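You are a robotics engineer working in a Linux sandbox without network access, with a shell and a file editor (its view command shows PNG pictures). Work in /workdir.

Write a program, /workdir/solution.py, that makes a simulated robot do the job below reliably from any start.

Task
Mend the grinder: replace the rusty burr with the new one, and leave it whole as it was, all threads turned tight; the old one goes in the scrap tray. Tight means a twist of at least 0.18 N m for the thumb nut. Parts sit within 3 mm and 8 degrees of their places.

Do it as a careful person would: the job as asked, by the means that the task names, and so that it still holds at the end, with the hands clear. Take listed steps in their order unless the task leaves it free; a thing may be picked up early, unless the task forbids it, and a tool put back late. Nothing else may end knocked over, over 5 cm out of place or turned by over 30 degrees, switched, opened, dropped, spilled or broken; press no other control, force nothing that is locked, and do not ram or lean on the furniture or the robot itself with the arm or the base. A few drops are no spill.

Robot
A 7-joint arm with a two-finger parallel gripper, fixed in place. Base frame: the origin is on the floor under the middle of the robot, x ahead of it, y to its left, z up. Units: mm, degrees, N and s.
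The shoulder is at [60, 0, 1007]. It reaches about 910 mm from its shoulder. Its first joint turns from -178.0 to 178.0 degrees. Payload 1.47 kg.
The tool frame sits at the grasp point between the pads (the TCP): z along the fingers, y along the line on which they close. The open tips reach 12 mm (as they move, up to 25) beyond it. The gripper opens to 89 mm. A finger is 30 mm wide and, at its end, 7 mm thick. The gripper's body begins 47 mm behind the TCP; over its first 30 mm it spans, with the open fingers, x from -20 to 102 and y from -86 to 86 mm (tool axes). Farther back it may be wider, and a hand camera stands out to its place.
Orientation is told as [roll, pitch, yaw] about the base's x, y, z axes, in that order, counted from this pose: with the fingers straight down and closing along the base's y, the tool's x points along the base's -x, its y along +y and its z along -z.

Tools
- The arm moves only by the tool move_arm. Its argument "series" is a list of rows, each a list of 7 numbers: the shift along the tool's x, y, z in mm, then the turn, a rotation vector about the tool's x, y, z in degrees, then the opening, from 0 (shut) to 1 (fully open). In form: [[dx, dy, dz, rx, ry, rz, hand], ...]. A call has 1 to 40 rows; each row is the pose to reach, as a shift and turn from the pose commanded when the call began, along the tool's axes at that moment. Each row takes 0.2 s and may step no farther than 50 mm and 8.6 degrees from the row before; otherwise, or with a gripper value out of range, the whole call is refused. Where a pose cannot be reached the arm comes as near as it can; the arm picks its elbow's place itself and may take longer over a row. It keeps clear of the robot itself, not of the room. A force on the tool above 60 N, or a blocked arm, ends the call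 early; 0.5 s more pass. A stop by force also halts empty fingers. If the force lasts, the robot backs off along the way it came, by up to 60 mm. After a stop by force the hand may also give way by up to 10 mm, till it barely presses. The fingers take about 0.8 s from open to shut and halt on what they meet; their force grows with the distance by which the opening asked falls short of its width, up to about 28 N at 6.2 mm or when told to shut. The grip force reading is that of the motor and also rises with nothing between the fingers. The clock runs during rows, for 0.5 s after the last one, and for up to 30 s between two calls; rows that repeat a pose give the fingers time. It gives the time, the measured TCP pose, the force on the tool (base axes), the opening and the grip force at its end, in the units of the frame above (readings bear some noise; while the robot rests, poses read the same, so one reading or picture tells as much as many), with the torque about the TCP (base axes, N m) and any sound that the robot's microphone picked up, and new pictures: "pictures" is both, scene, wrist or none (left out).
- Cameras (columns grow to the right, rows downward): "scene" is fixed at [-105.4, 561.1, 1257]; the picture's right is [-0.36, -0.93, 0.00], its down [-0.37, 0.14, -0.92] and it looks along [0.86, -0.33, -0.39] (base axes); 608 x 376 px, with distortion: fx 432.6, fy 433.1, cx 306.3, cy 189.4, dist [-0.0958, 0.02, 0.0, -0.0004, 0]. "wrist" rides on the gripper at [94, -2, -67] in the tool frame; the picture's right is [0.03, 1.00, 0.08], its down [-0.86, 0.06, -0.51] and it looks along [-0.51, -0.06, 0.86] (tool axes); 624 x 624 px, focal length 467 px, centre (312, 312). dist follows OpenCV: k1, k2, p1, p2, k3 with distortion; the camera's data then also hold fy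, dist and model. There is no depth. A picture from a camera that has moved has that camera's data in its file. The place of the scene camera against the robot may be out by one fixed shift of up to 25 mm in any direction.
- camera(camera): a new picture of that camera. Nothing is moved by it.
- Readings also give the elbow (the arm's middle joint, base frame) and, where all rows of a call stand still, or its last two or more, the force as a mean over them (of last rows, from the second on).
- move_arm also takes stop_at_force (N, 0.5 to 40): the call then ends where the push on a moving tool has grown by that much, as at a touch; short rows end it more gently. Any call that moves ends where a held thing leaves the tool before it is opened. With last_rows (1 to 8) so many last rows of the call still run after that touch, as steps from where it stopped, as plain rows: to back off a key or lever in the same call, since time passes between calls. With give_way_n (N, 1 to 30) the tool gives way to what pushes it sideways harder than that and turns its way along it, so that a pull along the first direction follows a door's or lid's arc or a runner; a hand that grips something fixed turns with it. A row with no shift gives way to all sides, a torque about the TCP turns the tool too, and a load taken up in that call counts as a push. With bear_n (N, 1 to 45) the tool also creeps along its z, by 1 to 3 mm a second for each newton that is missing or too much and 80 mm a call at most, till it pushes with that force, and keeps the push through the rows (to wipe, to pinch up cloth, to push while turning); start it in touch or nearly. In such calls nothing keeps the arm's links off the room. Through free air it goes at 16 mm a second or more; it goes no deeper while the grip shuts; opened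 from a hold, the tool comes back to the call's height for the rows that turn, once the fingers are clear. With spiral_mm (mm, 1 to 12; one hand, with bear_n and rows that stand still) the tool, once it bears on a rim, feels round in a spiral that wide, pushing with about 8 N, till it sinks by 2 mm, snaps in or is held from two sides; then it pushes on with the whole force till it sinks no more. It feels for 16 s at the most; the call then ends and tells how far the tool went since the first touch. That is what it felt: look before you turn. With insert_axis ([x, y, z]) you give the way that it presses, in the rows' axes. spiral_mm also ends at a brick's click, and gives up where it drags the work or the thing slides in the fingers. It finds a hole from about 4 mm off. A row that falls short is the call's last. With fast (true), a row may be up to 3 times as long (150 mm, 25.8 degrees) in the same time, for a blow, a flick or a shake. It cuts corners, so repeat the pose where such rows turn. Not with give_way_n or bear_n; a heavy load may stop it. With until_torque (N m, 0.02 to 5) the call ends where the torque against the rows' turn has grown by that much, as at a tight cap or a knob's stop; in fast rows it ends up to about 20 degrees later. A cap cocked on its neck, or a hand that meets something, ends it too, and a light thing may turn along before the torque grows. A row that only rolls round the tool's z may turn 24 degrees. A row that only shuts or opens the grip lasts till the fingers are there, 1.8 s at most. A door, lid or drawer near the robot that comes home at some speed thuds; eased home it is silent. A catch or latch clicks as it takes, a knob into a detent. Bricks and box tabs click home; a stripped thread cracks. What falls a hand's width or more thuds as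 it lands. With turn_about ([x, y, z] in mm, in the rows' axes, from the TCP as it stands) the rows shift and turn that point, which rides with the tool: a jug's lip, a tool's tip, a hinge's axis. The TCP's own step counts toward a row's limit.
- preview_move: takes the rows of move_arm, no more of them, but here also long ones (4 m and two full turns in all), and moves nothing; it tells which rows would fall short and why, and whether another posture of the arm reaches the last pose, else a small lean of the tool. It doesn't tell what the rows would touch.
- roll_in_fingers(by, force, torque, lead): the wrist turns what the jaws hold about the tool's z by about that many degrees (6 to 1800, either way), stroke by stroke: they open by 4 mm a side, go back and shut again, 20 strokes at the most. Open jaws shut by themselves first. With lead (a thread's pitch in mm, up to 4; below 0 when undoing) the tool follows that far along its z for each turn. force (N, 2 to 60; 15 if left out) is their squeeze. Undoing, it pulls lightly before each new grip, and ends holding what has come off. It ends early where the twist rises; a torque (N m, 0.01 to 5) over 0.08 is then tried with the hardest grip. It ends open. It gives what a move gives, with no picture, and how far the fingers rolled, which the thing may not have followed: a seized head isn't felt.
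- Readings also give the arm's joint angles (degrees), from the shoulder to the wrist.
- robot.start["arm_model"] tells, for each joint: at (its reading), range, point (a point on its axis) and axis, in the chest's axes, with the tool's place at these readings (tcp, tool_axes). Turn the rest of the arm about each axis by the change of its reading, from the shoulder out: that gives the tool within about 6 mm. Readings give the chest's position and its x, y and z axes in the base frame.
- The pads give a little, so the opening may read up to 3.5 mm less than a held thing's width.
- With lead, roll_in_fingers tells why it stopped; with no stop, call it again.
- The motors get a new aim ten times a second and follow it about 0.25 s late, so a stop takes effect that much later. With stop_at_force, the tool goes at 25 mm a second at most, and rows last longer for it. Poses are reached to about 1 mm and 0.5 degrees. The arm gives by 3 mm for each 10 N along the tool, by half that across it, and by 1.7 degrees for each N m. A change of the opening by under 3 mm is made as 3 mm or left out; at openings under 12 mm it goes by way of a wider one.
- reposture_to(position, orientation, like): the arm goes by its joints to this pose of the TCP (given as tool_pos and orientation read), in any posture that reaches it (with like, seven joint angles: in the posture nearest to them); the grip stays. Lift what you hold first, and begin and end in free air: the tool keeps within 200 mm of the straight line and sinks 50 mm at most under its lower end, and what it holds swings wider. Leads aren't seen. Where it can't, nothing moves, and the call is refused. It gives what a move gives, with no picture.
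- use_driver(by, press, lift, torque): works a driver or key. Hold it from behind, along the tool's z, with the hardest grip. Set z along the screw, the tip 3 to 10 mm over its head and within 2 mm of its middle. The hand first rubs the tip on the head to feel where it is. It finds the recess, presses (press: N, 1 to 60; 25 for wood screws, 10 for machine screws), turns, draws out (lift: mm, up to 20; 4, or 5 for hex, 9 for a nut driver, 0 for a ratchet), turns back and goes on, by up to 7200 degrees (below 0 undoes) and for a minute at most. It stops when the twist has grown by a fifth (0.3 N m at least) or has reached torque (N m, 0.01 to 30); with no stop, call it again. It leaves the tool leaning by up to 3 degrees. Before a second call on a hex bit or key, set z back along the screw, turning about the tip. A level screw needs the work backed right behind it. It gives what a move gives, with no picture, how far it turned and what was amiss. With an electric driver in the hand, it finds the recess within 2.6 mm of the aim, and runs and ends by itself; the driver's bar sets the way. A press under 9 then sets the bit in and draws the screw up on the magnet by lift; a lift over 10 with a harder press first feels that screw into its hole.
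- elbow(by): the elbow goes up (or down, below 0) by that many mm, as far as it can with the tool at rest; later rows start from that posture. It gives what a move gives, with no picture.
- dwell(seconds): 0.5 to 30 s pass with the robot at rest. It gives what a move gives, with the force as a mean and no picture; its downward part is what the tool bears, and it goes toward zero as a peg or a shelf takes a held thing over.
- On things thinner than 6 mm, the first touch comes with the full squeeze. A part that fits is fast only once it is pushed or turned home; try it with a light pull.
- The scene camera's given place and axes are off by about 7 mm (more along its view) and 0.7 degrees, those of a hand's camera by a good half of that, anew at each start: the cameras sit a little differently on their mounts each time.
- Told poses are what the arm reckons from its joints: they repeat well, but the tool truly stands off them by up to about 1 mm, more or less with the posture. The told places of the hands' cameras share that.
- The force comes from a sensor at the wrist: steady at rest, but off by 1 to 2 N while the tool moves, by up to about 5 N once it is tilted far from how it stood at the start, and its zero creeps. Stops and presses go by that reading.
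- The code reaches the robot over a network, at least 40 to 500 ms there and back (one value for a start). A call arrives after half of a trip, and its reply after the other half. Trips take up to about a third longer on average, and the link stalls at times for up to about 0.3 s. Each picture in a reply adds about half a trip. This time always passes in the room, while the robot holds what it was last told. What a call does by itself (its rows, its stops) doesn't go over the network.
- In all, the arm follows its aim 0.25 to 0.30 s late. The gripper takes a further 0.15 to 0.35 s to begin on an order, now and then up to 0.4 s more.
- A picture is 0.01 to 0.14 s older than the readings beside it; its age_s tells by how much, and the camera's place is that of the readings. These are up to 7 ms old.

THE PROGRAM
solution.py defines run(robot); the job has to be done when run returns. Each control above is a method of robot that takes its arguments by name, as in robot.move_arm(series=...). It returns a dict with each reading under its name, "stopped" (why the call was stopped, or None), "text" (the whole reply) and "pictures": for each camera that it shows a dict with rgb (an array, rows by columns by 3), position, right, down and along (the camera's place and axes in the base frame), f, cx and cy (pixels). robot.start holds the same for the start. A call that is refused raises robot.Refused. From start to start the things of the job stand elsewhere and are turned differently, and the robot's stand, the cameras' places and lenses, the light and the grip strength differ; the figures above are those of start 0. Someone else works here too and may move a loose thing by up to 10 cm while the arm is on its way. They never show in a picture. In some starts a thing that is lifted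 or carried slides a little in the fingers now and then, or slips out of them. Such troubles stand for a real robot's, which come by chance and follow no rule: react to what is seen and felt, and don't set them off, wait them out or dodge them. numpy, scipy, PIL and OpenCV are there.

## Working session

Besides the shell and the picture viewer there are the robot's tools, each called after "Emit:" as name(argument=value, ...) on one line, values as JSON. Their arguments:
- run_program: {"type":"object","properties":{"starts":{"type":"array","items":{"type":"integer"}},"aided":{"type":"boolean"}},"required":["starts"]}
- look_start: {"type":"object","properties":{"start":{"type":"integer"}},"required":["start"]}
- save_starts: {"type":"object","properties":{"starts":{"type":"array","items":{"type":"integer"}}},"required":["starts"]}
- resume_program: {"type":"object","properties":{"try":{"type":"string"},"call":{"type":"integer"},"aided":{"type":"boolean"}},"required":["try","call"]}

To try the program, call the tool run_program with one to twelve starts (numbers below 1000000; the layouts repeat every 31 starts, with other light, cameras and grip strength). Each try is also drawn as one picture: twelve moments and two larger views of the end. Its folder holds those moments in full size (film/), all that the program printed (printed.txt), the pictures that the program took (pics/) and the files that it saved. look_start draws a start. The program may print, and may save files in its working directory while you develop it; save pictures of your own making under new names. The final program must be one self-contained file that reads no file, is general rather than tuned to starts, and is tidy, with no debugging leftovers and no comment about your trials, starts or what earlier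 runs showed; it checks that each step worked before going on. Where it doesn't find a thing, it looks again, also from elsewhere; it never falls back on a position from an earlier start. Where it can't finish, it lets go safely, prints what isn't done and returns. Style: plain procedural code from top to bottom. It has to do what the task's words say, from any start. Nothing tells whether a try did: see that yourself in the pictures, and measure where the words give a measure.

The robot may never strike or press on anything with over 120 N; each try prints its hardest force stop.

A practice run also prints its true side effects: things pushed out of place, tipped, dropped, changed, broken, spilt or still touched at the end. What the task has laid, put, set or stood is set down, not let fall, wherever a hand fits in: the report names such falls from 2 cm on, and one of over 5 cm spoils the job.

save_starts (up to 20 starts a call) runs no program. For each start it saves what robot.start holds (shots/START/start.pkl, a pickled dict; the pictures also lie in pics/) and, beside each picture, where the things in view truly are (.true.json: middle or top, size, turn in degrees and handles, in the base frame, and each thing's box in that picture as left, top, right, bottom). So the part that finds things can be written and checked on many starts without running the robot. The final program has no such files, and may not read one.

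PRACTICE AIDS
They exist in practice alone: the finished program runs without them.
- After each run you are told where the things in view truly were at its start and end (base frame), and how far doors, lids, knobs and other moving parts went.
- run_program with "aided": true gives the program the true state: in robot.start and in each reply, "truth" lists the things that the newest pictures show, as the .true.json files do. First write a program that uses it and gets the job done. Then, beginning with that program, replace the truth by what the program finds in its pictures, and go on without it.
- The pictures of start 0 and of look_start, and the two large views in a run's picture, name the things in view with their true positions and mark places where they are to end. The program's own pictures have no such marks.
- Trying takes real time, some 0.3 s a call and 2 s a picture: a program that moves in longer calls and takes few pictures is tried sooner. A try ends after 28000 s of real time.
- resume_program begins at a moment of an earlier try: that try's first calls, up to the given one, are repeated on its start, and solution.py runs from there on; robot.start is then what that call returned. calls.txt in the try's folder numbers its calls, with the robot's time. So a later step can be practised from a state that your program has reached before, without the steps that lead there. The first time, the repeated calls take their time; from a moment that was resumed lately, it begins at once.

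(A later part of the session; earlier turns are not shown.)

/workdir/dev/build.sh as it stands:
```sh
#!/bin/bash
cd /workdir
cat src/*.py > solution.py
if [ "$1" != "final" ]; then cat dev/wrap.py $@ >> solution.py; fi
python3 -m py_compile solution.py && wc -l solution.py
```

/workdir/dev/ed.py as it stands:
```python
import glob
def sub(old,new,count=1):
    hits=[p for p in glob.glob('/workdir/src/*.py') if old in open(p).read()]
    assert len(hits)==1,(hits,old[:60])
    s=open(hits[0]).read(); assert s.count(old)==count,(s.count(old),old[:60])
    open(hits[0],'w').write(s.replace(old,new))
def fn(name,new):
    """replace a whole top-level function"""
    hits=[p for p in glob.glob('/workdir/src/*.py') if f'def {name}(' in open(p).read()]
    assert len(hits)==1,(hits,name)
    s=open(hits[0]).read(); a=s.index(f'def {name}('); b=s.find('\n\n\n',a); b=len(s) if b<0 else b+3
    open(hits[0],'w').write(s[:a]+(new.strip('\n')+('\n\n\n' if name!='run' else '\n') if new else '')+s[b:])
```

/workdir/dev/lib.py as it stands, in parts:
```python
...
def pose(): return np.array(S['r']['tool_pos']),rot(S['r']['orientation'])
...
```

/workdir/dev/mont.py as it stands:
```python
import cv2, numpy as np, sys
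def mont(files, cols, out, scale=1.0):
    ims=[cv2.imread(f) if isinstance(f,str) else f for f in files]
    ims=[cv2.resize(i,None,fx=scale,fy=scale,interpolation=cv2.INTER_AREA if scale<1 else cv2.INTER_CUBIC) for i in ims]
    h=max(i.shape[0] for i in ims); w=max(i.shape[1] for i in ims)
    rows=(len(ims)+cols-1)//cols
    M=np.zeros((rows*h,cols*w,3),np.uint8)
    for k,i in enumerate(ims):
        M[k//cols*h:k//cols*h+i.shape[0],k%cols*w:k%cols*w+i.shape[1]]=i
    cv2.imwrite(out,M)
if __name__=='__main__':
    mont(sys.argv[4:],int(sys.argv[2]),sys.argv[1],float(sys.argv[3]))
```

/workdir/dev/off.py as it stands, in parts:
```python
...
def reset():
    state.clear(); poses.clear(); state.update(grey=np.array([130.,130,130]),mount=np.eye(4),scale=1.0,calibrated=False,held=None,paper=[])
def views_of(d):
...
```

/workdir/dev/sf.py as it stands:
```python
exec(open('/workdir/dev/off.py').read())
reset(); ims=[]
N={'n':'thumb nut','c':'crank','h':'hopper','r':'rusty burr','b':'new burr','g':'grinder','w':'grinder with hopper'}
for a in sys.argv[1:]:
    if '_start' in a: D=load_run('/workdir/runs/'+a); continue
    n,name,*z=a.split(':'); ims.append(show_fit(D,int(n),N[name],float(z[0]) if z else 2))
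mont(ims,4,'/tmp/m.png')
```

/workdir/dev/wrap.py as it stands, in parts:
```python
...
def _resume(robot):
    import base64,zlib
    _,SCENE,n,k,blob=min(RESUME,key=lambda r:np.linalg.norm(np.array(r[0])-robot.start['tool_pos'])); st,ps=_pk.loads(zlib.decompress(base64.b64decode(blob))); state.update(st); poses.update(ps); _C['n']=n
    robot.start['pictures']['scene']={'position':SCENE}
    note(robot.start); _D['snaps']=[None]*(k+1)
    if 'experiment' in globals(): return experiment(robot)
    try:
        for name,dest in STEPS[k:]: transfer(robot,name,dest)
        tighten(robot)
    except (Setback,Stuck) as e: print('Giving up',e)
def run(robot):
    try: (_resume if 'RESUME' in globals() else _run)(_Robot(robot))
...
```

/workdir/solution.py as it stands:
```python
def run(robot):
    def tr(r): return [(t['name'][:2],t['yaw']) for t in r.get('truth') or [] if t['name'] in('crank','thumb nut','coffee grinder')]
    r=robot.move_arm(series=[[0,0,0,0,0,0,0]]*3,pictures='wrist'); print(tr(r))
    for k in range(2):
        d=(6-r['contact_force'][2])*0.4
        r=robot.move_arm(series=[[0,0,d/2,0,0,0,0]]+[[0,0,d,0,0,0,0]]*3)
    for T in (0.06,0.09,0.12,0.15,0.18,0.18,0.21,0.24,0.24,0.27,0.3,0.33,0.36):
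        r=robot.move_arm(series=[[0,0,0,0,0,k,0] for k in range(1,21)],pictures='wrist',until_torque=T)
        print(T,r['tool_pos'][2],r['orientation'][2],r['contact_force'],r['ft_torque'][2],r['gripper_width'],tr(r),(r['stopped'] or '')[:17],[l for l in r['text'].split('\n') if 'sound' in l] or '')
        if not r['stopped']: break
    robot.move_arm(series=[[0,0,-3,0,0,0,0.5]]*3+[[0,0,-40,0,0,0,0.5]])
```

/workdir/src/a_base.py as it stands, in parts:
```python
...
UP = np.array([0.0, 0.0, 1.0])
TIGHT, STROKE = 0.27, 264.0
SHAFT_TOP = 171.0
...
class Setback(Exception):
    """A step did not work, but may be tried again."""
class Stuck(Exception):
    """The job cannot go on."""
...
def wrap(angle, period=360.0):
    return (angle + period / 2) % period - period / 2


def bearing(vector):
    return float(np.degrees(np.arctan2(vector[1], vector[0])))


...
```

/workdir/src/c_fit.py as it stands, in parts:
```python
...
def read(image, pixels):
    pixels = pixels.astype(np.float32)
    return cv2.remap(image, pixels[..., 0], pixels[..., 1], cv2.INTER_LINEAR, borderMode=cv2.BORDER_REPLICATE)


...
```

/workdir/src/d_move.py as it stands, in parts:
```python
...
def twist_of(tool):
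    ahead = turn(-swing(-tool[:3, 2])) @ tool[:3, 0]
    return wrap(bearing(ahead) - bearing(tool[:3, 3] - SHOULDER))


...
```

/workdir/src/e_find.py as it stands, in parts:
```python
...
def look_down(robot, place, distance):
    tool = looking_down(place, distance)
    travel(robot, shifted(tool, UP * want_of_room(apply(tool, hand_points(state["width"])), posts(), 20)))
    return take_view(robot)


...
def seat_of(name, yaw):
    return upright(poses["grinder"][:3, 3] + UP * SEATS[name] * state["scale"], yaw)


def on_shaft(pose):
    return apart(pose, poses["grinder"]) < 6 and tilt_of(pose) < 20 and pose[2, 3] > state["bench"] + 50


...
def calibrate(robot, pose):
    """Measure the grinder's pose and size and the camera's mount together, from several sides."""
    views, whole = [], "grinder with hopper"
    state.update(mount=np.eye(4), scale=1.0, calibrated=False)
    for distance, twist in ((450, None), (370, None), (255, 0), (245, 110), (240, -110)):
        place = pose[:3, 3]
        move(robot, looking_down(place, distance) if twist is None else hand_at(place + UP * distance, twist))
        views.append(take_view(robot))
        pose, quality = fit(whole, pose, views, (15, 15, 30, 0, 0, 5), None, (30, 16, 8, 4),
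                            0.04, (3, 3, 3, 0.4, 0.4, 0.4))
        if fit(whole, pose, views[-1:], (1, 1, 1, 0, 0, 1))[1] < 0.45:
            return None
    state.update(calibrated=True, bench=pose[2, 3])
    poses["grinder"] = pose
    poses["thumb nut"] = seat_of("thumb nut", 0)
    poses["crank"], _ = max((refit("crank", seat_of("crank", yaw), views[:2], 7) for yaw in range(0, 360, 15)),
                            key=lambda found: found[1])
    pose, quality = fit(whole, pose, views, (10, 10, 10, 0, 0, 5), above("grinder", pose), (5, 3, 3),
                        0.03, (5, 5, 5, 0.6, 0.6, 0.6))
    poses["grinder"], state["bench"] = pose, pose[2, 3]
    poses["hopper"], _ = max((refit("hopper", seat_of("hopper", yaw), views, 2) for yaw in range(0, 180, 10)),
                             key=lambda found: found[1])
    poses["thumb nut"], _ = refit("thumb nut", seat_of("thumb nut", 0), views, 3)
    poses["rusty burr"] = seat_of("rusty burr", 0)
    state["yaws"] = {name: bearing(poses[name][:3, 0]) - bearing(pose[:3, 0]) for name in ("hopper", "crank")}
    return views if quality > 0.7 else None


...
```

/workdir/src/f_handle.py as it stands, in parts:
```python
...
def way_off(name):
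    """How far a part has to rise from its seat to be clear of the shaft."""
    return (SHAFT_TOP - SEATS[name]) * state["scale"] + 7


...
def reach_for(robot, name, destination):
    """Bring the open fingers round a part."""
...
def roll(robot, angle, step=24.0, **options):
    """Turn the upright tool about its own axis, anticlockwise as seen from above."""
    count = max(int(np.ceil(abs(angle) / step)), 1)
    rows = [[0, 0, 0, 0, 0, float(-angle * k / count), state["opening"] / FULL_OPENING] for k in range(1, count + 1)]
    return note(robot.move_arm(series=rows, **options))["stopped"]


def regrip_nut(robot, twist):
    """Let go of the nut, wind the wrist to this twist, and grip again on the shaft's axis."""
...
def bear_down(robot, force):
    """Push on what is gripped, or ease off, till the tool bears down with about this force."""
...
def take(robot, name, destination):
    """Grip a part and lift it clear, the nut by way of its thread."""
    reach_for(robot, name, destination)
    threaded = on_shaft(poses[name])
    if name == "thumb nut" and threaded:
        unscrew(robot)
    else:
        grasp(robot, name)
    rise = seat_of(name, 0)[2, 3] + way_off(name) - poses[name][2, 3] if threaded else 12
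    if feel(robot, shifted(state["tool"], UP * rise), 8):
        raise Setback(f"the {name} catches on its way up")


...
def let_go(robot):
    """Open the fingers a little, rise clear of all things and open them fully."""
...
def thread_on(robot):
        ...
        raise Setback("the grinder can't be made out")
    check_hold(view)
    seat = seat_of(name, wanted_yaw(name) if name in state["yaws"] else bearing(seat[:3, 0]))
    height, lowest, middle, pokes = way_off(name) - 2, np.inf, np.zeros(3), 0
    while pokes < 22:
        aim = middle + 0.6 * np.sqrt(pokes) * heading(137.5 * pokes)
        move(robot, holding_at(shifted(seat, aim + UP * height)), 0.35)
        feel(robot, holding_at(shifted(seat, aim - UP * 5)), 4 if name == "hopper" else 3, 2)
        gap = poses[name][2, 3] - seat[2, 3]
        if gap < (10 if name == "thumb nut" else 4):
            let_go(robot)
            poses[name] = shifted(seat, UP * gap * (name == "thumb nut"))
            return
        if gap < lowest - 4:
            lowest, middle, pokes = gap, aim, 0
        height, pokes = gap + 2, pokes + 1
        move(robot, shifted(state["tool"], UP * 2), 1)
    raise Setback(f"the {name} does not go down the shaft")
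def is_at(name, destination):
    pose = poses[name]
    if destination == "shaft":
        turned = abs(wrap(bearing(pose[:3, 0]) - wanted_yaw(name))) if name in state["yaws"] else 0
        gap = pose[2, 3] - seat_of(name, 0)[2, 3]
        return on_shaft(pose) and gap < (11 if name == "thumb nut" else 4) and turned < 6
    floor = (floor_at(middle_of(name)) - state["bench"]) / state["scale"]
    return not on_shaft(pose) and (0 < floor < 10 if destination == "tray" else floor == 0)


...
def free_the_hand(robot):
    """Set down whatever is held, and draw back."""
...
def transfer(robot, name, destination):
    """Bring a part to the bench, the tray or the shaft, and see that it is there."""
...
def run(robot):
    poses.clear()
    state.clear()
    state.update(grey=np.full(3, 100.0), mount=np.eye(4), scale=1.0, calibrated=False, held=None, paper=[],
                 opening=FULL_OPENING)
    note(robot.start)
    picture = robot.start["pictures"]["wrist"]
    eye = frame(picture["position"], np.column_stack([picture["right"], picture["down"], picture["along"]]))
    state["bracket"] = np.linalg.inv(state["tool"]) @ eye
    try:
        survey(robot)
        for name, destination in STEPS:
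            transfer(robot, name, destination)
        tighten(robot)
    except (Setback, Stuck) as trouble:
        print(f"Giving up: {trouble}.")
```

```bash
cd /workdir && cat > /tmp/e.py <<'E'
exec(open('/workdir/dev/ed.py').read())
sub('TIGHT, STROKE = 0.27, 264.0','STROKE = 264.0\n# The twists, in N m, to which the nut is tightened: the later ones serve where the pads slip.\nTIGHT = (0.3, 0.25, 0.21)')
fn('tighten','''
def gap_under(name):
    return poses[name][2, 3] - seat_of(name, 0)[2, 3]


def run_down(robot):
    """Turn the nut down its thread till it meets the crank. Where it binds sooner, it is backed off."""
    for _ in range(24):
        regrip_nut(robot, STROKE / 2)
        high = gap_under("thumb nut") > 3.3
        bear_down(robot, 3)
        if roll(robot, -STROKE, 20 if high else 8, until_torque=0.1):
            if not high:
                return
            for _ in range(2):
                regrip_nut(robot, -STROKE / 2)
                roll(robot, STROKE, 12)
    raise Setback("the thumb nut does not run down its thread")


def pull_tight(robot):
    """Turn the seated nut on, by the same two faces, till it bears a tight twist; return that twist."""
    yaw = bearing(poses["grinder"][:3, 0])
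    for torque in np.repeat(TIGHT, 4):
        regrip_nut(robot, wrap(twist_of(state["tool"]), 180))
        dragged = abs(wrap(bearing(poses["grinder"][:3, 0]) - yaw))
        if dragged > 15:
            raise Stuck("the grinder turns along with the thumb nut")
        bear_down(robot, min(9 + 2 * dragged, 25))
        if "torque" in str(roll(robot, -14, 1, until_torque=float(torque))):
            return torque
    raise Setback("the thumb nut does not get tight")


def tighten(robot):
    for _ in range(4):
        try:
            reach_for(robot, "thumb nut", "shaft")
            run_down(robot)
            torque = pull_tight(robot)
            let_go(robot)
            print(f"The thumb nut is tightened to {torque} N m.")
            return
        except Setback as trouble:
            print(f"Trying again: {trouble}.")
            free_the_hand(robot)
            transfer(robot, "thumb nut", "shaft")
    raise Stuck("the thumb nut could not be tightened")
''')
sub('''        gap = pose[2, 3] - seat_of(name, 0)[2, 3]
        return on_shaft(pose) and gap <''','''        return on_shaft(pose) and gap_under(name) <''')
sub('''        gap = poses[name][2, 3] - seat[2, 3]
''','''        gap = gap_under(name)
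''')
sub('rise = seat_of(name, 0)[2, 3] + way_off(name) - poses[name][2, 3] if threaded else 12','rise = way_off(name) - gap_under(name) if threaded else 12')
sub('''    state["yaws"] = {name: bearing(poses[name][:3, 0]) - bearing(pose[:3, 0]) for name in ("hopper", "crank")}
''','''    for name in ("hopper", "crank"):
        yaw = bearing(poses[name][:3, 0]) - bearing(pose[:3, 0])
        state["yaws"][name] = yaw - wrap(yaw, 90) * (abs(wrap(yaw, 90)) < 12)
''')
sub('held=None, paper=[],\n','held=None, paper=[],\n                 yaws={},')
sub('yaws={},                 opening','yaws={}, opening')
sub('''        tighten(robot)
    except''','''        tighten(robot)
        look_down(robot, poses["grinder"][:3, 3], 420)
    except''')
E
python3 /tmp/e.py; sed -i 's/held=None,paper=\[\])/held=None,paper=[],yaws={})/' dev/off.py; dev/build.sh
```

```text
1206 solution.py
```

Emit:
run_program(starts=[0,1,2,3,4,5,6,7,8,9,13,22], aided=true)

```text
start 0: the program ran to its end; ended at 787 s after 393 calls; force stops 0; side effects: none; picture: runs/021_start0/film.png
truly, at the start (base frame, mm): coffee grinder middle [596.0, 432.0, 829.0], turned -73.0 degrees; new burr middle [522.0, 546.0, 756.0], turned -162.0 degrees; hopper middle [600.0, 433.0, 857.0], turned -73.0 degrees; crank middle [613.0, 390.0, 911.0], turned -73.0 degrees; thumb nut middle [600.0, 433.0, 913.0], turned -73.0 degrees; rusty burr middle [600.0, 433.0, 837.0], turned -73.0 degrees; mill scrap top [772.0, 114.0, 746.0], turned -56.0 degrees
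truly, at the end (base frame, mm): coffee grinder middle [596.0, 432.0, 829.0], turned -73.0 degrees; new burr middle [600.0, 433.0, 837.0], turned -140.0 degrees; hopper middle [600.0, 434.0, 857.0], turned -75.0 degrees; crank middle [612.0, 390.0, 911.0], turned -75.0 degrees; thumb nut middle [600.0, 433.0, 913.0], turned 154.0 degrees; rusty burr middle [772.0, 112.0, 759.0], turned -101.0 degrees; mill scrap top [772.0, 114.0, 746.0], turned -56.0 degrees; leaflet middle [901.0, 530.0, 871.0], turned -48.0 degrees
Trying again: the crank catches on its way up.
The thumb nut is tightened to 0.3 N m.

start 1: the program ran to its end; ended at 797 s after 420 calls; force stops 0; side effects: none; picture: runs/021_start1/film.png
truly, at the start (base frame, mm): coffee grinder middle [535.0, 237.0, 834.0], turned -91.0 degrees; new burr middle [450.0, 423.0, 759.0], turned -9.0 degrees; hopper middle [539.0, 237.0, 863.0], turned -91.0 degrees; crank middle [538.0, 191.0, 919.0], turned -91.0 degrees; thumb nut middle [539.0, 237.0, 920.0], turned -91.0 degrees; mill scrap top [741.0, 44.0, 749.0], turned -45.0 degrees
truly, at the end (base frame, mm): coffee grinder middle [535.0, 237.0, 834.0], turned -91.0 degrees; new burr middle [540.0, 237.0, 842.0], turned -89.0 degrees; hopper middle [540.0, 238.0, 863.0], turned -26.0 degrees; crank middle [538.0, 191.0, 919.0], turned -92.0 degrees; thumb nut middle [540.0, 237.0, 920.0], turned -50.0 degrees; rusty burr middle [742.0, 44.0, 762.0], turned -55.0 degrees; scrap tray middle [741.0, 44.0, 757.0], turned -45.0 degrees
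Trying again: the crank slipped out of the fingers.
The thumb nut is tightened to 0.3 N m.

start 2: the program ran to its end; ended at 699 s after 403 calls; force stops 0; side effects: none; picture: runs/021_start2/film.png
truly, at the start (base frame, mm): coffee grinder middle [539.0, 457.0, 812.0], turned -96.0 degrees; new burr middle [310.0, 608.0, 743.0], turned -106.0 degrees; hopper middle [542.0, 456.0, 838.0], turned -96.0 degrees; crank middle [538.0, 414.0, 888.0], turned -96.0 degrees; thumb nut middle [542.0, 456.0, 890.0], turned 64.0 degrees; rusty burr middle [542.0, 456.0, 819.0], turned -96.0 degrees; mill scrap top [694.0, 240.0, 735.0], turned -30.0 degrees
truly, at the end (base frame, mm): coffee grinder middle [539.0, 457.0, 812.0], turned -96.0 degrees; new burr middle [543.0, 457.0, 819.0], turned -136.0 degrees; hopper middle [544.0, 457.0, 838.0], turned -98.0 degrees; crank middle [536.0, 416.0, 889.0], turned -101.0 degrees; thumb nut middle [543.0, 457.0, 890.0], turned -50.0 degrees; rusty burr middle [688.0, 248.0, 747.0], turned -120.0 degrees; mill scrap top [694.0, 241.0, 735.0], turned -30.0 degrees; leaflet middle [630.0, 727.0, 860.0], turned -49.0 degrees; scrap tray middle [694.0, 241.0, 743.0], turned -30.0 degrees
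The thumb nut is tightened to 0.25 N m.

start 3: the program ran to its end; ended at 682 s after 406 calls; force stops 0; side effects: none; picture: runs/021_start3/film.png
truly, at the start (base frame, mm): coffee grinder middle [673.0, 305.0, 812.0], turned -15.0 degrees; new burr middle [537.0, 425.0, 743.0], turned 33.0 degrees; hopper middle [674.0, 308.0, 838.0], turned -15.0 degrees; crank middle [716.0, 297.0, 886.0], turned -15.0 degrees; thumb nut middle [674.0, 308.0, 892.0], turned 28.0 degrees; mill scrap top [768.0, 113.0, 734.0], turned -59.0 degrees
truly, at the end (base frame, mm): coffee grinder middle [673.0, 305.0, 812.0], turned -15.0 degrees; new burr middle [675.0, 308.0, 819.0], turned 102.0 degrees; hopper middle [674.0, 309.0, 838.0], turned -14.0 degrees; crank middle [714.0, 294.0, 889.0], turned -20.0 degrees; thumb nut middle [674.0, 308.0, 890.0], turned -115.0 degrees; rusty burr middle [765.0, 106.0, 747.0], turned -30.0 degrees; mill scrap top [768.0, 109.0, 734.0], turned -58.0 degrees; scrap tray middle [768.0, 109.0, 743.0], turned -58.0 degrees; leaflet middle [887.0, 524.0, 869.0], turned -46.0 degrees
The thumb nut is tightened to 0.3 N m.

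start 4: the program ran to its end; ended at 692 s after 352 calls; force stops 0; side effects: none; picture: runs/021_start4/film.png
truly, at the start (base frame, mm): coffee grinder middle [472.0, 374.0, 822.0], turned -52.0 degrees; new burr middle [491.0, 573.0, 751.0], turned -122.0 degrees; hopper middle [475.0, 377.0, 849.0], turned -52.0 degrees; crank middle [503.0, 342.0, 900.0], turned -52.0 degrees; thumb nut middle [475.0, 377.0, 904.0], turned 29.0 degrees; rusty burr middle [475.0, 377.0, 829.0], turned -52.0 degrees; mill scrap top [722.0, 105.0, 742.0], turned -47.0 degrees
truly, at the end (base frame, mm): coffee grinder middle [472.0, 375.0, 822.0], turned -52.0 degrees; new burr middle [476.0, 377.0, 829.0], turned -104.0 degrees; hopper middle [476.0, 378.0, 849.0], turned -55.0 degrees; crank middle [501.0, 342.0, 902.0], turned -54.0 degrees; thumb nut middle [476.0, 377.0, 903.0], turned 38.0 degrees; rusty burr middle [723.0, 104.0, 755.0], turned -86.0 degrees; mill scrap top [722.0, 105.0, 742.0], turned -47.0 degrees
Trying again: the crank catches on its way up.
The thumb nut is tightened to 0.3 N m.

start 5: the program ran to its end; ended at 619 s after 349 calls; force stops 0; side effects: none; picture: runs/021_start5/film.png
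truly, at the start (base frame, mm): coffee grinder middle [444.0, 572.0, 826.0], turned -133.0 degrees; new burr middle [338.0, 463.0, 758.0], turned -33.0 degrees; hopper middle [447.0, 569.0, 851.0], turned -133.0 degrees; crank middle [417.0, 538.0, 899.0], turned -133.0 degrees; thumb nut middle [447.0, 569.0, 905.0], turned 73.0 degrees; mill scrap top [608.0, 127.0, 749.0], turned -42.0 degrees; scrap tray middle [608.0, 127.0, 758.0], turned -42.0 degrees
truly, at the end (base frame, mm): coffee grinder middle [444.0, 572.0, 826.0], turned -133.0 degrees; hopper middle [447.0, 570.0, 851.0], turned -135.0 degrees; crank middle [517.0, 478.0, 756.0], turned -151.0 degrees; thumb nut middle [270.0, 556.0, 757.0], turned 45.0 degrees; rusty burr middle [609.0, 127.0, 762.0], turned -177.0 degrees; mill scrap top [608.0, 127.0, 749.0], turned -42.0 degrees
Trying again: the crank slipped out of the fingers.
Trying again: the crank can't be made out.
Trying again: the fingers missed the crank.
Giving up: the crank is nowhere to be seen.

start 6: the program ran to its end; ended at 757 s after 367 calls; force stops 0; side effects: none; picture: runs/021_start6/film.png
truly, at the start (base frame, mm): coffee grinder middle [594.0, 362.0, 837.0], turned -44.0 degrees; new burr middle [326.0, 384.0, 761.0], turned -120.0 degrees; hopper middle [597.0, 366.0, 866.0], turned -44.0 degrees; crank middle [631.0, 332.0, 920.0], turned -44.0 degrees; thumb nut middle [597.0, 365.0, 925.0], turned 11.0 degrees; rusty burr middle [597.0, 366.0, 845.0], turned -44.0 degrees; mill scrap top [683.0, 135.0, 752.0], turned -38.0 degrees
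truly, at the end (base frame, mm): coffee grinder middle [593.0, 363.0, 837.0], turned -44.0 degrees; new burr middle [597.0, 365.0, 845.0], turned 159.0 degrees; hopper middle [597.0, 366.0, 866.0], turned -42.0 degrees; crank middle [629.0, 332.0, 922.0], turned -46.0 degrees; thumb nut middle [596.0, 366.0, 924.0], turned -7.0 degrees; rusty burr middle [684.0, 136.0, 765.0], turned -63.0 degrees; mill scrap top [684.0, 134.0, 752.0], turned -38.0 degrees; leaflet middle [765.0, 506.0, 874.0], turned -39.0 degrees; scrap tray middle [684.0, 134.0, 760.0], turned -38.0 degrees
The thumb nut is tightened to 0.3 N m.

start 7: the program ran to its end; ended at 793 s after 460 calls; force stops 0; side effects: none; picture: runs/021_start7/film.png
truly, at the start (base frame, mm): coffee grinder middle [497.0, 335.0, 827.0], turned -41.0 degrees; new burr middle [302.0, 379.0, 751.0], turned -56.0 degrees; hopper middle [500.0, 338.0, 856.0], turned -41.0 degrees; crank middle [535.0, 308.0, 912.0], turned -41.0 degrees; thumb nut middle [500.0, 338.0, 913.0], turned -41.0 degrees; rusty burr middle [500.0, 338.0, 835.0], turned -41.0 degrees; mill scrap top [747.0, -49.0, 742.0], turned -45.0 degrees
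truly, at the end (base frame, mm): coffee grinder middle [495.0, 334.0, 827.0], turned -41.0 degrees; new burr middle [497.0, 337.0, 835.0], turned -46.0 degrees; hopper middle [497.0, 338.0, 856.0], turned -39.0 degrees; crank middle [532.0, 306.0, 912.0], turned -42.0 degrees; thumb nut middle [497.0, 338.0, 913.0], turned -94.0 degrees; rusty burr middle [749.0, -50.0, 755.0], turned -114.0 degrees; mill scrap top [747.0, -49.0, 742.0], turned -45.0 degrees
Trying again: the crank catches on its way up.
Trying again: the crank catches on its way up.
Trying again: the crank catches on its way up.
Trying again: the crank catches on its way up.
Trying again: the arm fell short of a pose.
The thumb nut is tightened to 0.3 N m.

start 8: the program ran to its end; ended at 751 s after 439 calls; force stops 0; side effects: none; picture: runs/021_start8/film.png
truly, at the start (base frame, mm): coffee grinder middle [551.0, 351.0, 824.0], turned -130.0 degrees; new burr middle [351.0, 378.0, 753.0], turned 176.0 degrees; hopper middle [554.0, 348.0, 851.0], turned -130.0 degrees; crank middle [526.0, 314.0, 902.0], turned -130.0 degrees; thumb nut middle [554.0, 348.0, 907.0], turned 23.0 degrees; mill scrap top [648.0, 147.0, 745.0], turned -29.0 degrees
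truly, at the end (base frame, mm): coffee grinder middle [551.0, 350.0, 824.0], turned -130.0 degrees; new burr middle [554.0, 347.0, 832.0], turned -143.0 degrees; hopper middle [554.0, 348.0, 851.0], turned -130.0 degrees; crank middle [525.0, 315.0, 904.0], turned -132.0 degrees; thumb nut middle [554.0, 348.0, 905.0], turned 115.0 degrees; rusty burr middle [645.0, 150.0, 757.0], turned -152.0 degrees; mill scrap top [648.0, 147.0, 745.0], turned -29.0 degrees; scrap tray middle [648.0, 147.0, 753.0], turned -29.0 degrees; leaflet middle [735.0, 566.0, 865.0], turned -29.0 degrees
The thumb nut is tightened to 0.3 N m.

start 9: the program ran to its end; ended at 965 s after 584 calls; force stops 0; side effects: none; picture: runs/021_start9/film.png
truly, at the start (base frame, mm): coffee grinder middle [600.0, 387.0, 815.0], turned -58.0 degrees; new burr middle [360.0, 676.0, 745.0], turned 66.0 degrees; hopper middle [603.0, 389.0, 842.0], turned -58.0 degrees; crank middle [626.0, 353.0, 893.0], turned -58.0 degrees; thumb nut middle [603.0, 389.0, 896.0], turned 77.0 degrees; rusty burr middle [603.0, 389.0, 823.0], turned -58.0 degrees; mill scrap top [714.0, 138.0, 736.0], turned -58.0 degrees; scrap tray middle [714.0, 138.0, 744.0], turned -58.0 degrees
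truly, at the end (base frame, mm): coffee grinder middle [602.0, 390.0, 815.0], turned -61.0 degrees; new burr middle [606.0, 391.0, 823.0], turned -36.0 degrees; hopper middle [606.0, 392.0, 842.0], turned -63.0 degrees; crank middle [625.0, 353.0, 894.0], turned -64.0 degrees; thumb nut middle [606.0, 392.0, 895.0], turned -71.0 degrees; rusty burr middle [711.0, 134.0, 749.0], turned -82.0 degrees; mill scrap top [714.0, 138.0, 736.0], turned -58.0 degrees; leaflet middle [806.0, 494.0, 868.0], turned -40.0 degrees; scrap tray middle [714.0, 138.0, 744.0], turned -58.0 degrees
Trying again: the crank catches on its way up.
Trying again: the new burr does not go down the shaft.
Trying again: the arm fell short of a pose.
The thumb nut is tightened to 0.3 N m.

start 13: the program ran to its end; ended at 673 s after 374 calls; force stops 0; side effects: none; picture: runs/021_start13/film.png
truly, at the start (base frame, mm): coffee grinder middle [454.0, 574.0, 824.0], turned -61.0 degrees; new burr middle [179.0, 610.0, 752.0], turned -156.0 degrees; hopper middle [457.0, 576.0, 851.0], turned -61.0 degrees; crank middle [479.0, 536.0, 902.0], turned -61.0 degrees; thumb nut middle [457.0, 576.0, 908.0], turned -99.0 degrees; mill scrap top [626.0, 219.0, 743.0], turned -45.0 degrees; scrap tray middle [626.0, 219.0, 751.0], turned -45.0 degrees
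truly, at the end (base frame, mm): coffee grinder middle [452.0, 573.0, 824.0], turned -60.0 degrees; new burr middle [455.0, 575.0, 832.0], turned -178.0 degrees; hopper middle [455.0, 576.0, 851.0], turned -60.0 degrees; crank middle [477.0, 537.0, 905.0], turned -60.0 degrees; thumb nut middle [455.0, 575.0, 906.0], turned -28.0 degrees; rusty burr middle [623.0, 214.0, 756.0], turned -92.0 degrees; mill scrap top [626.0, 219.0, 743.0], turned -45.0 degrees; leaflet middle [667.0, 741.0, 875.0], turned -38.0 degrees
Trying again: the rusty burr slipped out of the fingers.
The thumb nut is tightened to 0.3 N m.

start 22: the program ran to its end; ended at 853 s after 516 calls; force stops 0; side effects: none; picture: runs/021_start22/film.png
truly, at the start (base frame, mm): coffee grinder middle [363.0, 513.0, 823.0], turned -37.0 degrees; new burr middle [404.0, 317.0, 747.0], turned -2.0 degrees; hopper middle [365.0, 516.0, 852.0], turned -37.0 degrees; crank middle [403.0, 488.0, 909.0], turned -37.0 degrees; thumb nut middle [365.0, 516.0, 910.0], turned -37.0 degrees; rusty burr middle [365.0, 516.0, 831.0], turned -37.0 degrees; mill scrap top [629.0, 122.0, 738.0], turned -32.0 degrees
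truly, at the end (base frame, mm): coffee grinder middle [361.0, 517.0, 823.0], turned -35.0 degrees; new burr middle [363.0, 521.0, 831.0], turned 108.0 degrees; hopper middle [364.0, 521.0, 852.0], turned -37.0 degrees; crank middle [401.0, 494.0, 909.0], turned -36.0 degrees; thumb nut middle [363.0, 521.0, 910.0], turned -71.0 degrees; rusty burr middle [629.0, 122.0, 751.0], turned -83.0 degrees; mill scrap top [629.0, 122.0, 738.0], turned -32.0 degrees
Trying again: the fingers missed the new burr.
The thumb nut is tightened to 0.3 N m.
```

```bash
cd /workdir && for s in 0 4 7 9; do echo == $s; awk '/transfer crank bench/{p=1} /transfer hopper bench/{p=0} p' runs/021_start$s/log.txt | grep -v "track grinder\|feel False" | cut -c1-150 | head -12; done; awk '$1>=120 && $1<=136' runs/021_start7/moves.txt | dev/c 200
```

```text
== 0
112   219  > transfer crank bench
114   226    track crank True q0.45 (600.4 432.7 889.5 y-72.3 t2.4) TRUE [614.0, 388.0] z879.0 y-73.0 t7
120   236    grasp crank w 18.4 q0.37 hold [-0.4 -0.1 27.5] [ 1.4 -2.5 -0. ] TRUE [614.0, 388.0] z879.0 y-73.0 t7
121   238    feel True tool-target [  0.1   0.  -26.6] F [-0.5, 0.0, 0.0]
121   238    > free_the_hand
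122   241      > set_down
126   251        check_hold q0.93 hold [-0.3 -0.1 25. ] [ 1.1 -7.4 -0.1] (335.9 542.7 778.1 y63.4 t5.0) TRUE [357.0, 584.0] z769.0 y63.0 t5
128   257        feel True tool-target [ 0.  -0.1  8.7] F [-0.1, -0.2, -0.5]
130   260    > search crank
132   263      spot crank True (336.8 541.6 743.8 y62.8 t0.0) TRUE [357.0, 582.0] z742.0 y63.0 t0
134   267      spot crank True (336.3 541.2 743.8 y62.9 t0.0) TRUE [357.0, 582.0] z742.0 y63.0 t0
136   270    track crank True q0.83 (336.0 541.8 743.8 y62.8 t0.0) TRUE [357.0, 582.0] z742.0 y63.0 t0
== 4
 97   185  > transfer crank bench
100   192    track crank True q0.70 (475.9 376.3 882.9 y-52.1 t7.1) TRUE [503.0, 341.0] z870.0 y-52.0 t7
107   202    grasp crank w 17.6 q0.81 hold [-0.7  0.1 27. ] [ 0.1 -7.1 -0. ] TRUE [503.0, 341.0] z870.0 y-52.0 t7
108   204    feel True tool-target [  0.2   0.  -25.2] F [-1.6, -0.8, 3.3]
108   204    > free_the_hand
109   207      > set_down
113   215        check_hold q0.93 hold [-0.6  0.  26.2] [ 1.1 -7.2 -0.1] (621.2 266.6 771.5 y25.8 t0.9) TRUE [661.0, 286.0] z770.0 y25.0 t0
115   221        feel True tool-target [0.8 0.5 8.4] F [0.0, 0.2, 0.6]
117   224    > search crank
119   227      spot crank True (622.0 267.3 738.5 y24.6 t0.0) TRUE [661.0, 287.0] z738.0 y24.0 t0
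121   231      spot crank True (622.0 267.5 738.5 y24.7 t0.0) TRUE [661.0, 287.0] z738.0 y24.0 t0
123   234    track crank True q0.85 (621.6 267.9 738.5 y24.7 t0.0) TRUE [661.0, 287.0] z738.0 y24.0 t0
== 7
119   203  > transfer crank bench
122   209    track crank True q0.47 (499.6 338.9 888.5 y-40.9 t1.2) TRUE [535.0, 307.0] z882.0 y-41.0 t5
128   218    grasp crank w 18.9 q0.40 hold [-0.7 -0.7 26.7] [ 1.2 -0.1 -0. ] TRUE [535.0, 307.0] z882.0 y-41.0 t5
129   219    feel True tool-target [ -0.4  -0.1 -34. ] F [-1.4, -0.9, 1.1]
129   219    > free_the_hand
130   221      feel True tool-target [  0.3   0.3 -36.9] F [0.0, -0.2, 0.6]
131   222      feel True tool-target [ 0.   0.  99.6] F [-0.1, -0.1, 0.8]
133   225    > search crank
136   230      spot crank True (499.4 338.6 891.2 y-41.1 t5.1) TRUE [535.0, 307.0] z883.0 y-41.0 t5
138   232      spot crank True (499.3 338.8 889.6 y-41.2 t5.4) TRUE [535.0, 307.0] z883.0 y-41.0 t5
140   237    track crank True q0.73 (499.0 338.4 892.7 y-40.5 t5.0) TRUE [535.0, 307.0] z883.0 y-41.0 t5
148   247    grasp crank w 18.9 q0.84 hold [ 0.9 -0.3 26.8] [ 0.9 -4.7 -0. ] TRUE [535.0, 307.0] z883.0 y-41.0 t5
== 9
123   220  > transfer crank bench
125   226    track crank True q0.47 (602.5 389.3 873.6 y-57.8 t3.2) TRUE [626.0, 351.0] z862.0 y-58.0 t8
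132   236    grasp crank w 17.3 q0.52 hold [-0.9 -0.1 27.1] [-0.2 -6.   0. ] TRUE [626.0, 351.0] z862.0 y-58.0 t8
133   238    feel True tool-target [ -0.1  -0.1 -29.1] F [1.4, 1.0, 2.5]
133   238    > free_the_hand
134   241      > set_down
138   250        check_hold q0.94 hold [-0.4 -0.1 23.9] [ 0.7 -8.5 -0.1] (316.1 497.9 769.7 y62.8 t2.7) TRUE [337.0, 537.0] z765.0 y62.0 t2
140   255        feel True tool-target [ 0.5  0.4 10.5] F [-0.1, 0.0, 0.3]
142   258    > search crank
144   261      spot crank True (315.3 497.3 734.2 y61.4 t0.0) TRUE [336.0, 536.0] z733.0 y61.0 t0
146   264      spot crank True (315.2 497.6 734.2 y61.4 t0.0) TRUE [336.0, 536.0] z733.0 y61.0 t0
148   267    track crank False q0.00 (315.2 497.6 734.2 y61.4 t0.0) TRUE [403.0, 548.0] z733.0 y48.0 t0
120   205 3  [374.3,473.3,908.8] [-3.1,27.2,-130.9] F [-0.2,0.1,0.4] T [-0.06,0.0,-0.02] w 88.8 J [55,9,1,128,-2,16,8] 
121   208 16  [499.5,338.4,977.1] [0.1,0.0,139.1] F [-0.2,0.2,0.1] T [-0.04,-0.04,-0.01] w 88.8 J [48,16,-12,95,4,69,76] 
122   209 1 pic [499.2,338.8,977.1] [0.0,0.0,139.3] F [-0.2,0.0,0.3] T [-0.01,-0.04,-0.01] w 88.8 J [48,16,-12,95,4,69,76] 
123   211 2  [499.7,338.1,931.7] [-0.1,-0.1,139.0] F [-0.3,0.2,0.4] T [-0.03,-0.06,-0.01] w 30.0 J [48,18,-11,100,4,62,76] 
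124   212 2  [499.8,338.1,931.8] [-0.1,-0.1,139.0] F [-0.4,0.2,0.4] T [-0.03,-0.07,-0.01] w 30.0 J [48,18,-11,100,4,62,76] 
125   214 5 {'sf': 4} [499.4,339.7,920.2] [0.0,-0.1,139.0] F [-0.2,0.2,0.4] T [-0.03,-0.03,0.0] w 30.0 J [48,19,-11,101,4,61,76] 
126   216 6 {'sf': 3} [499.9,338.0,915.1] [0.0,-0.1,139.0] F [-0.3,0.0,0.5] T [-0.01,-0.05,-0.01] w 30.0 J [47,19,-11,102,4,60,76] 
127   217 2  [499.7,337.9,915.2] [0.0,-0.1,139.0] F [-0.9,-0.5,0.9] T [-0.03,-0.04,-0.01] w 18.9 J [47,19,-11,102,4,60,76] 
128   218 1 pic [499.7,337.9,915.2] [0.0,-0.1,139.0] F [-0.9,-0.5,0.7] T [-0.02,-0.03,-0.01] w 18.9 J [47,19,-11,102,4,60,76] 
129   219 12 {'sf': 8} [499.3,337.8,916.3] [0.0,0.0,139.0] F [-1.4,-0.9,1.1] T [-0.07,-0.05,-0.01] w 18.9 J [47,19,-11,102,4,60,76] stopped in row 4: the force on the tool changed by as much as was as
130   221 13 {'sf': 8} [499.6,338.1,916.7] [0.0,-0.1,139.0] F [0.0,-0.2,0.6] T [0.02,0.04,-0.01] w 18.9 J [47,19,-11,101,4,60,76] stopped in row 4: the force on the tool changed by as much as was aske
131   222 40 {'sf': 4} [499.6,338.1,916.3] [0.1,-0.1,139.0] F [-0.1,-0.1,0.8] T [-0.01,0.0,-0.01] w 18.9 J [47,19,-11,101,4,60,76] stopped in row 4: the force on the tool changed by as much as was ask
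132   224 2  [499.6,338.1,916.3] [0.1,-0.1,139.0] F [-0.1,0.0,0.6] T [-0.01,-0.01,0.0] w 30.3 J [47,19,-11,101,4,60,76] 
133   225 2  [499.7,338.6,935.5] [0.0,0.0,139.0] F [-0.3,0.1,0.4] T [-0.04,-0.05,-0.02] w 30.3 J [47,18,-11,100,4,63,76] 
134   226 1  [499.4,338.4,952.8] [0.0,0.0,139.1] F [-0.1,-0.1,0.5] T [0.01,-0.01,-0.01] w 88.8 J [47,17,-11,98,4,65,76] 
135   230 13  [484.8,296.0,1060.5] [-3.1,27.1,-152.9] F [-0.3,0.3,0.4] T [-0.07,-0.01,-0.02] w 88.8 J [45,-12,-10,124,-4,40,10] 
136   230 1 pic [484.9,296.1,1060.6] [-3.1,27.1,-152.9] F [-0.2,0.1,0.5] T [-0.05,0.01,-0.02] w 88.8 J [45,-12,-10,124,-4,40,10] 
```

```bash
cd /workdir && echo == 1; awk '/transfer hopper shaft/{p=1} /transfer thumb nut shaft/{p=0} p' runs/021_start1/log.txt | grep -v "track grinder\|feel False" | cut -c1-150 | head -32; grep calibrate runs/021_start1/log.txt | cut -c1-420; grep -B3 -A8 SETBACK runs/021_start1/log.txt | cut -c1-150 | head -20;  echo == 5; awk '/transfer crank shaft/{p=1} p' runs/021_start5/log.txt | grep -v "track grinder\|feel False" | cut -c1-150 | head -42
```

```text
== 1
227   441  > transfer hopper shaft
229   447    track hopper True q0.58 (224.8 526.0 746.6 y82.8 t0.0) TRUE [225.0, 526.0] z745.0 y-43.0 t0
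236   458    grasp hopper w 22.8 q0.49 hold [-1.1  0.8 80.9] [-0.4  0.   0. ] TRUE [225.0, 526.0] z745.0 y-43.0 t0
237   460    > thread_on
240   468      check_hold q0.68 hold [-1.1  0.8 81.3] [-0.6  0.1 -0. ] (540.3 238.1 936.4 y90.6 t0.3) TRUE [540.0, 239.0] z935.0 y-28.0 t0
245   486      feel True tool-target [-0.4 -0.5  6.2] F [0.1, -0.9, -2.3]
249   492    track hopper True q0.72 (540.4 237.2 829.1 y91.1 t0.0) TRUE [540.0, 238.0] z828.0 y-28.0 t0
249   492  > transfer crank shaft
251   496    track crank True q0.77 (298.0 399.2 746.6 y57.6 t0.0) TRUE [323.0, 438.0] z745.0 y57.0 t0
257   506    grasp crank w 18.9 q0.79 hold [-0.9  0.4 28. ] [ 0.9 -1.1 -0. ] TRUE [323.0, 438.0] z745.0 y57.0 t0
258   508    > free_the_hand
260   510    > search crank
262   514      spot crank True (299.2 398.3 746.6 y56.3 t0.0) TRUE [324.0, 437.0] z745.0 y56.0 t0
264   517      spot crank True (298.8 398.4 746.6 y56.2 t0.0) TRUE [324.0, 437.0] z745.0 y56.0 t0
266   521    track crank True q0.76 (298.6 398.2 746.6 y56.1 t0.0) TRUE [324.0, 437.0] z745.0 y56.0 t0
272   531    grasp crank w 18.9 q0.81 hold [-0.4 -0.  27. ] [ 0.2 -0.7 -0. ] TRUE [324.0, 437.0] z745.0 y56.0 t0
273   533    > thread_on
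276   542      check_hold q0.94 hold [-0.4  0.  28.1] [-0.2 -0.1  0. ] (540.3 236.9 934.0 y-91.1 t0.6) TRUE [539.0, 191.0] z933.0 y-91.0 t1
280   550      feel True tool-target [-0.2  0.4  5.5] F [0.0, -0.9, 0.6]
284   556    track crank True q0.53 (539.6 237.4 896.8 y-90.7 t3.4) TRUE [538.0, 189.0] z887.0 y-91.0 t6
 17    38    calibrate True s1.030 [-2.7 -0.   1.4] [ 0.1 -0.4 -0.2] {'grinder': '(539.8 237.1 746.6 y-1.0 t0.0)', 'thumb nut': '(539.8 237.0 908.0 y20.6 t0.0)', 'crank': '(539.6 236.9 897.1 y-91.1 t0.8)', 'hopper': '(539.8 237.1 829.1 y86.0 t0.0)', 'rusty burr': '(539.8 237.1 829.0 y0.0 t0.0)'} TRUE [539.0, 237.0] z907.0 y-91.0 t0 TRUE [535.0, 237.0] z745.0 y-91.0 t0
== 5
226   419  > transfer crank shaft
228   422    track crank True q0.84 (547.2 407.4 747.6 y-139.6 t0.0) TRUE [516.0, 380.0] z745.0 y-140.0 t0
234   431    grasp crank w 16.8 q0.90 hold [ 1.6  0.3 26.8] [-1.   0.3 -0. ] TRUE [515.0, 380.0] z745.0 y-139.0 t0
235   433    > thread_on
236   434      SETBACK the crank slipped out of the fingers
236   434    > free_the_hand
238   437    > search crank
240   440      spot crank True (588.0 427.7 757.7 y-133.7 t86.4) TRUE [546.0, 411.0] z742.0 y-134.0 t87
242   443      spot crank True (586.3 427.6 747.6 y-151.4 t0.0) TRUE [546.0, 411.0] z742.0 y-134.0 t87
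244   446    track crank False q0.31 (586.3 427.6 747.6 y-151.4 t0.0) TRUE [546.0, 411.0] z742.0 y-134.0 t87
244   446    > search crank
246   449      spot crank True (586.0 426.9 747.6 y-152.0 t0.0) TRUE [546.0, 411.0] z742.0 y-134.0 t87
248   452      spot crank True (586.5 427.8 747.6 y-151.6 t0.0) TRUE [546.0, 411.0] z742.0 y-134.0 t87
250   455    track crank False q0.35 (586.5 427.8 747.6 y-151.6 t0.0) TRUE [546.0, 411.0] z742.0 y-134.0 t87
250   455    > search crank
252   458      spot crank True (587.9 427.1 757.8 y-133.7 t86.2) TRUE [546.0, 411.0] z742.0 y-134.0 t87
254   461      spot crank True (586.0 428.0 747.6 y-150.9 t0.0) TRUE [546.0, 411.0] z742.0 y-134.0 t87
256   464    track crank False q0.35 (586.0 428.0 747.6 y-150.9 t0.0) TRUE [546.0, 411.0] z742.0 y-134.0 t87
256   464    > search crank
258   467      spot crank True (588.1 427.0 757.8 y-133.8 t86.7) TRUE [546.0, 411.0] z742.0 y-134.0 t87
260   470      spot crank False  TRUE [546.0, 411.0] z742.0 y-134.0 t87
262   474      spot crank False  TRUE [546.0, 411.0] z742.0 y-134.0 t87
264   477      spot crank False  TRUE [546.0, 411.0] z742.0 y-134.0 t87
266   480      spot crank True (584.3 429.4 747.6 y-145.7 t0.0) TRUE [546.0, 411.0] z742.0 y-134.0 t87
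268   484      spot crank True (586.5 427.9 747.6 y-151.4 t0.0) TRUE [546.0, 411.0] z742.0 y-134.0 t87
268   484    > free_the_hand
270   486    > search crank
272   489      spot crank True (587.8 428.1 757.8 y-132.8 t83.0) TRUE [546.0, 411.0] z742.0 y-134.0 t87
274   492      spot crank True (586.4 428.1 747.6 y-151.2 t0.0) TRUE [546.0, 411.0] z742.0 y-134.0 t87
276   495    track crank False q0.32 (586.4 428.1 747.6 y-151.2 t0.0) TRUE [546.0, 411.0] z742.0 y-134.0 t87
276   495    > search crank
278   498      spot crank True (587.9 427.7 757.8 y-133.2 t83.5) TRUE [546.0, 411.0] z742.0 y-134.0 t87
280   501      spot crank False  TRUE [546.0, 411.0] z742.0 y-134.0 t87
282   504      spot crank False  TRUE [546.0, 411.0] z742.0 y-134.0 t87
284   508      spot crank False  TRUE [546.0, 411.0] z742.0 y-134.0 t87
286   511      spot crank True (584.3 429.0 747.6 y-145.8 t0.0) TRUE [546.0, 411.0] z742.0 y-134.0 t87
288   515      spot crank True (586.3 427.9 747.6 y-151.2 t0.0) TRUE [546.0, 411.0] z742.0 y-134.0 t87
290   518    track crank False q0.33 (586.3 427.9 747.6 y-151.2 t0.0) TRUE [546.0, 411.0] z742.0 y-134.0 t87
290   518    > search crank
292   521      spot crank True (588.0 427.3 757.8 y-133.6 t85.1) TRUE [546.0, 411.0] z742.0 y-134.0 t87
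294   524      spot crank False  TRUE [546.0, 411.0] z742.0 y-134.0 t87
296   527      spot crank False  TRUE [546.0, 411.0] z742.0 y-134.0 t87
```

```bash
cd /workdir && for s in 1 0 3 8; do echo == $s; grep "hopper" runs/021_start$s/log.txt | grep "track\|grasp\|spot"| cut -c1-150; done; python3 dev/sf.py 021_start1 $(grep "track hopper" runs/021_start1/log.txt | awk '{printf "%s:h:1.2 ",$1}') 021_start5 240:c:2 242:c:1.5 244:c:1 260:c:1.5
```

```text
== 1
146   272    track hopper True q0.76 (539.9 237.2 829.4 y90.4 t0.0) TRUE [539.0, 237.0] z828.0 y-91.0 t0
152   282    grasp hopper w 21.6 q0.76 hold [-0.6  0.4 81.2] [-0.1 -0.2  0. ] TRUE [539.0, 238.0] z828.0 y-91.0 t0
165   312    track hopper False q0.42 (225.0 525.0 746.6 y137.6 t0.0) TRUE [225.0, 526.0] z745.0 y-43.0 t0
167   316      spot hopper True (225.2 526.1 746.6 y10.5 t0.0) TRUE [225.0, 526.0] z745.0 y-43.0 t0
169   319      spot hopper True (224.9 526.1 746.6 y84.9 t0.0) TRUE [225.0, 526.0] z745.0 y-43.0 t0
229   447    track hopper True q0.58 (224.8 526.0 746.6 y82.8 t0.0) TRUE [225.0, 526.0] z745.0 y-43.0 t0
236   458    grasp hopper w 22.8 q0.49 hold [-1.1  0.8 80.9] [-0.4  0.   0. ] TRUE [225.0, 526.0] z745.0 y-43.0 t0
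249   492    track hopper True q0.72 (540.4 237.2 829.1 y91.1 t0.0) TRUE [540.0, 238.0] z828.0 y-28.0 t0
== 0
138   275    track hopper True q0.79 (600.0 432.7 823.8 y108.7 t0.0) TRUE [600.0, 433.0] z823.0 y-73.0 t0
146   287    grasp hopper w 20.8 q0.81 hold [-5.9 -0.3 80.7] [-0. -5.  0.] TRUE [600.0, 433.0] z823.0 y-73.0 t0
158   315    track hopper True q0.73 (635.7 239.6 743.8 y93.2 t0.0) TRUE [636.0, 239.0] z742.0 y-89.0 t0
211   431    track hopper True q0.71 (635.5 239.3 743.8 y93.4 t0.0) TRUE [636.0, 239.0] z742.0 y-89.0 t0
219   443    grasp hopper w 20.8 q0.76 hold [-5.2  0.1 80.7] [-0.  -5.1  0. ] TRUE [635.0, 240.0] z742.0 y-89.0 t0
232   476    track hopper True q0.79 (600.4 433.2 823.9 y106.9 t0.0) TRUE [600.0, 433.0] z823.0 y-74.0 t0
== 3
122   213    track hopper True q0.82 (674.2 307.9 807.7 y166.3 t0.0) TRUE [674.0, 308.0] z807.0 y-15.0 t0
130   223    grasp hopper w 20.8 q0.87 hold [-5.  -0.  77.3] [ 0.2 -5.4 -0. ] TRUE [674.0, 309.0] z807.0 y-15.0 t0
142   247    track hopper True q0.64 (520.9 335.3 732.8 y172.3 t0.0) TRUE [521.0, 336.0] z731.0 y-6.0 t0
196   353    track hopper True q0.67 (520.8 335.5 732.8 y172.3 t0.0) TRUE [521.0, 336.0] z731.0 y-6.0 t0
202   361    grasp hopper w 20.8 q0.61 hold [-4.2  0.2 77.3] [ 0.1 -5.5 -0. ] TRUE [521.0, 336.0] z731.0 y-6.0 t0
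215   389    track hopper True q0.81 (673.7 308.1 807.6 y166.8 t0.0) TRUE [674.0, 308.0] z807.0 y-13.0 t0
== 8
121   218    track hopper True q0.80 (553.7 347.6 819.3 y51.2 t0.0) TRUE [554.0, 348.0] z819.0 y-130.0 t0
129   229    grasp hopper w 20.7 q0.74 hold [-0.   0.4 77.7] [-0.2 -0.1  0. ] TRUE [554.0, 349.0] z819.0 y-129.0 t0
141   257    track hopper True q0.57 (236.1 591.1 741.8 y87.3 t0.0) TRUE [235.0, 592.0] z741.0 y-91.0 t0
193   370    track hopper True q0.55 (235.6 591.1 741.8 y87.4 t0.0) TRUE [235.0, 592.0] z741.0 y-91.0 t0
200   380    grasp hopper w 20.7 q0.60 hold [-1.2 -0.3 78.2] [0. 0. 0.] TRUE [236.0, 592.0] z740.0 y-91.0 t0
218   418    track hopper True q0.82 (553.7 348.5 819.3 y51.8 t0.0) TRUE [554.0, 349.0] z819.0 y-129.0 t0
```

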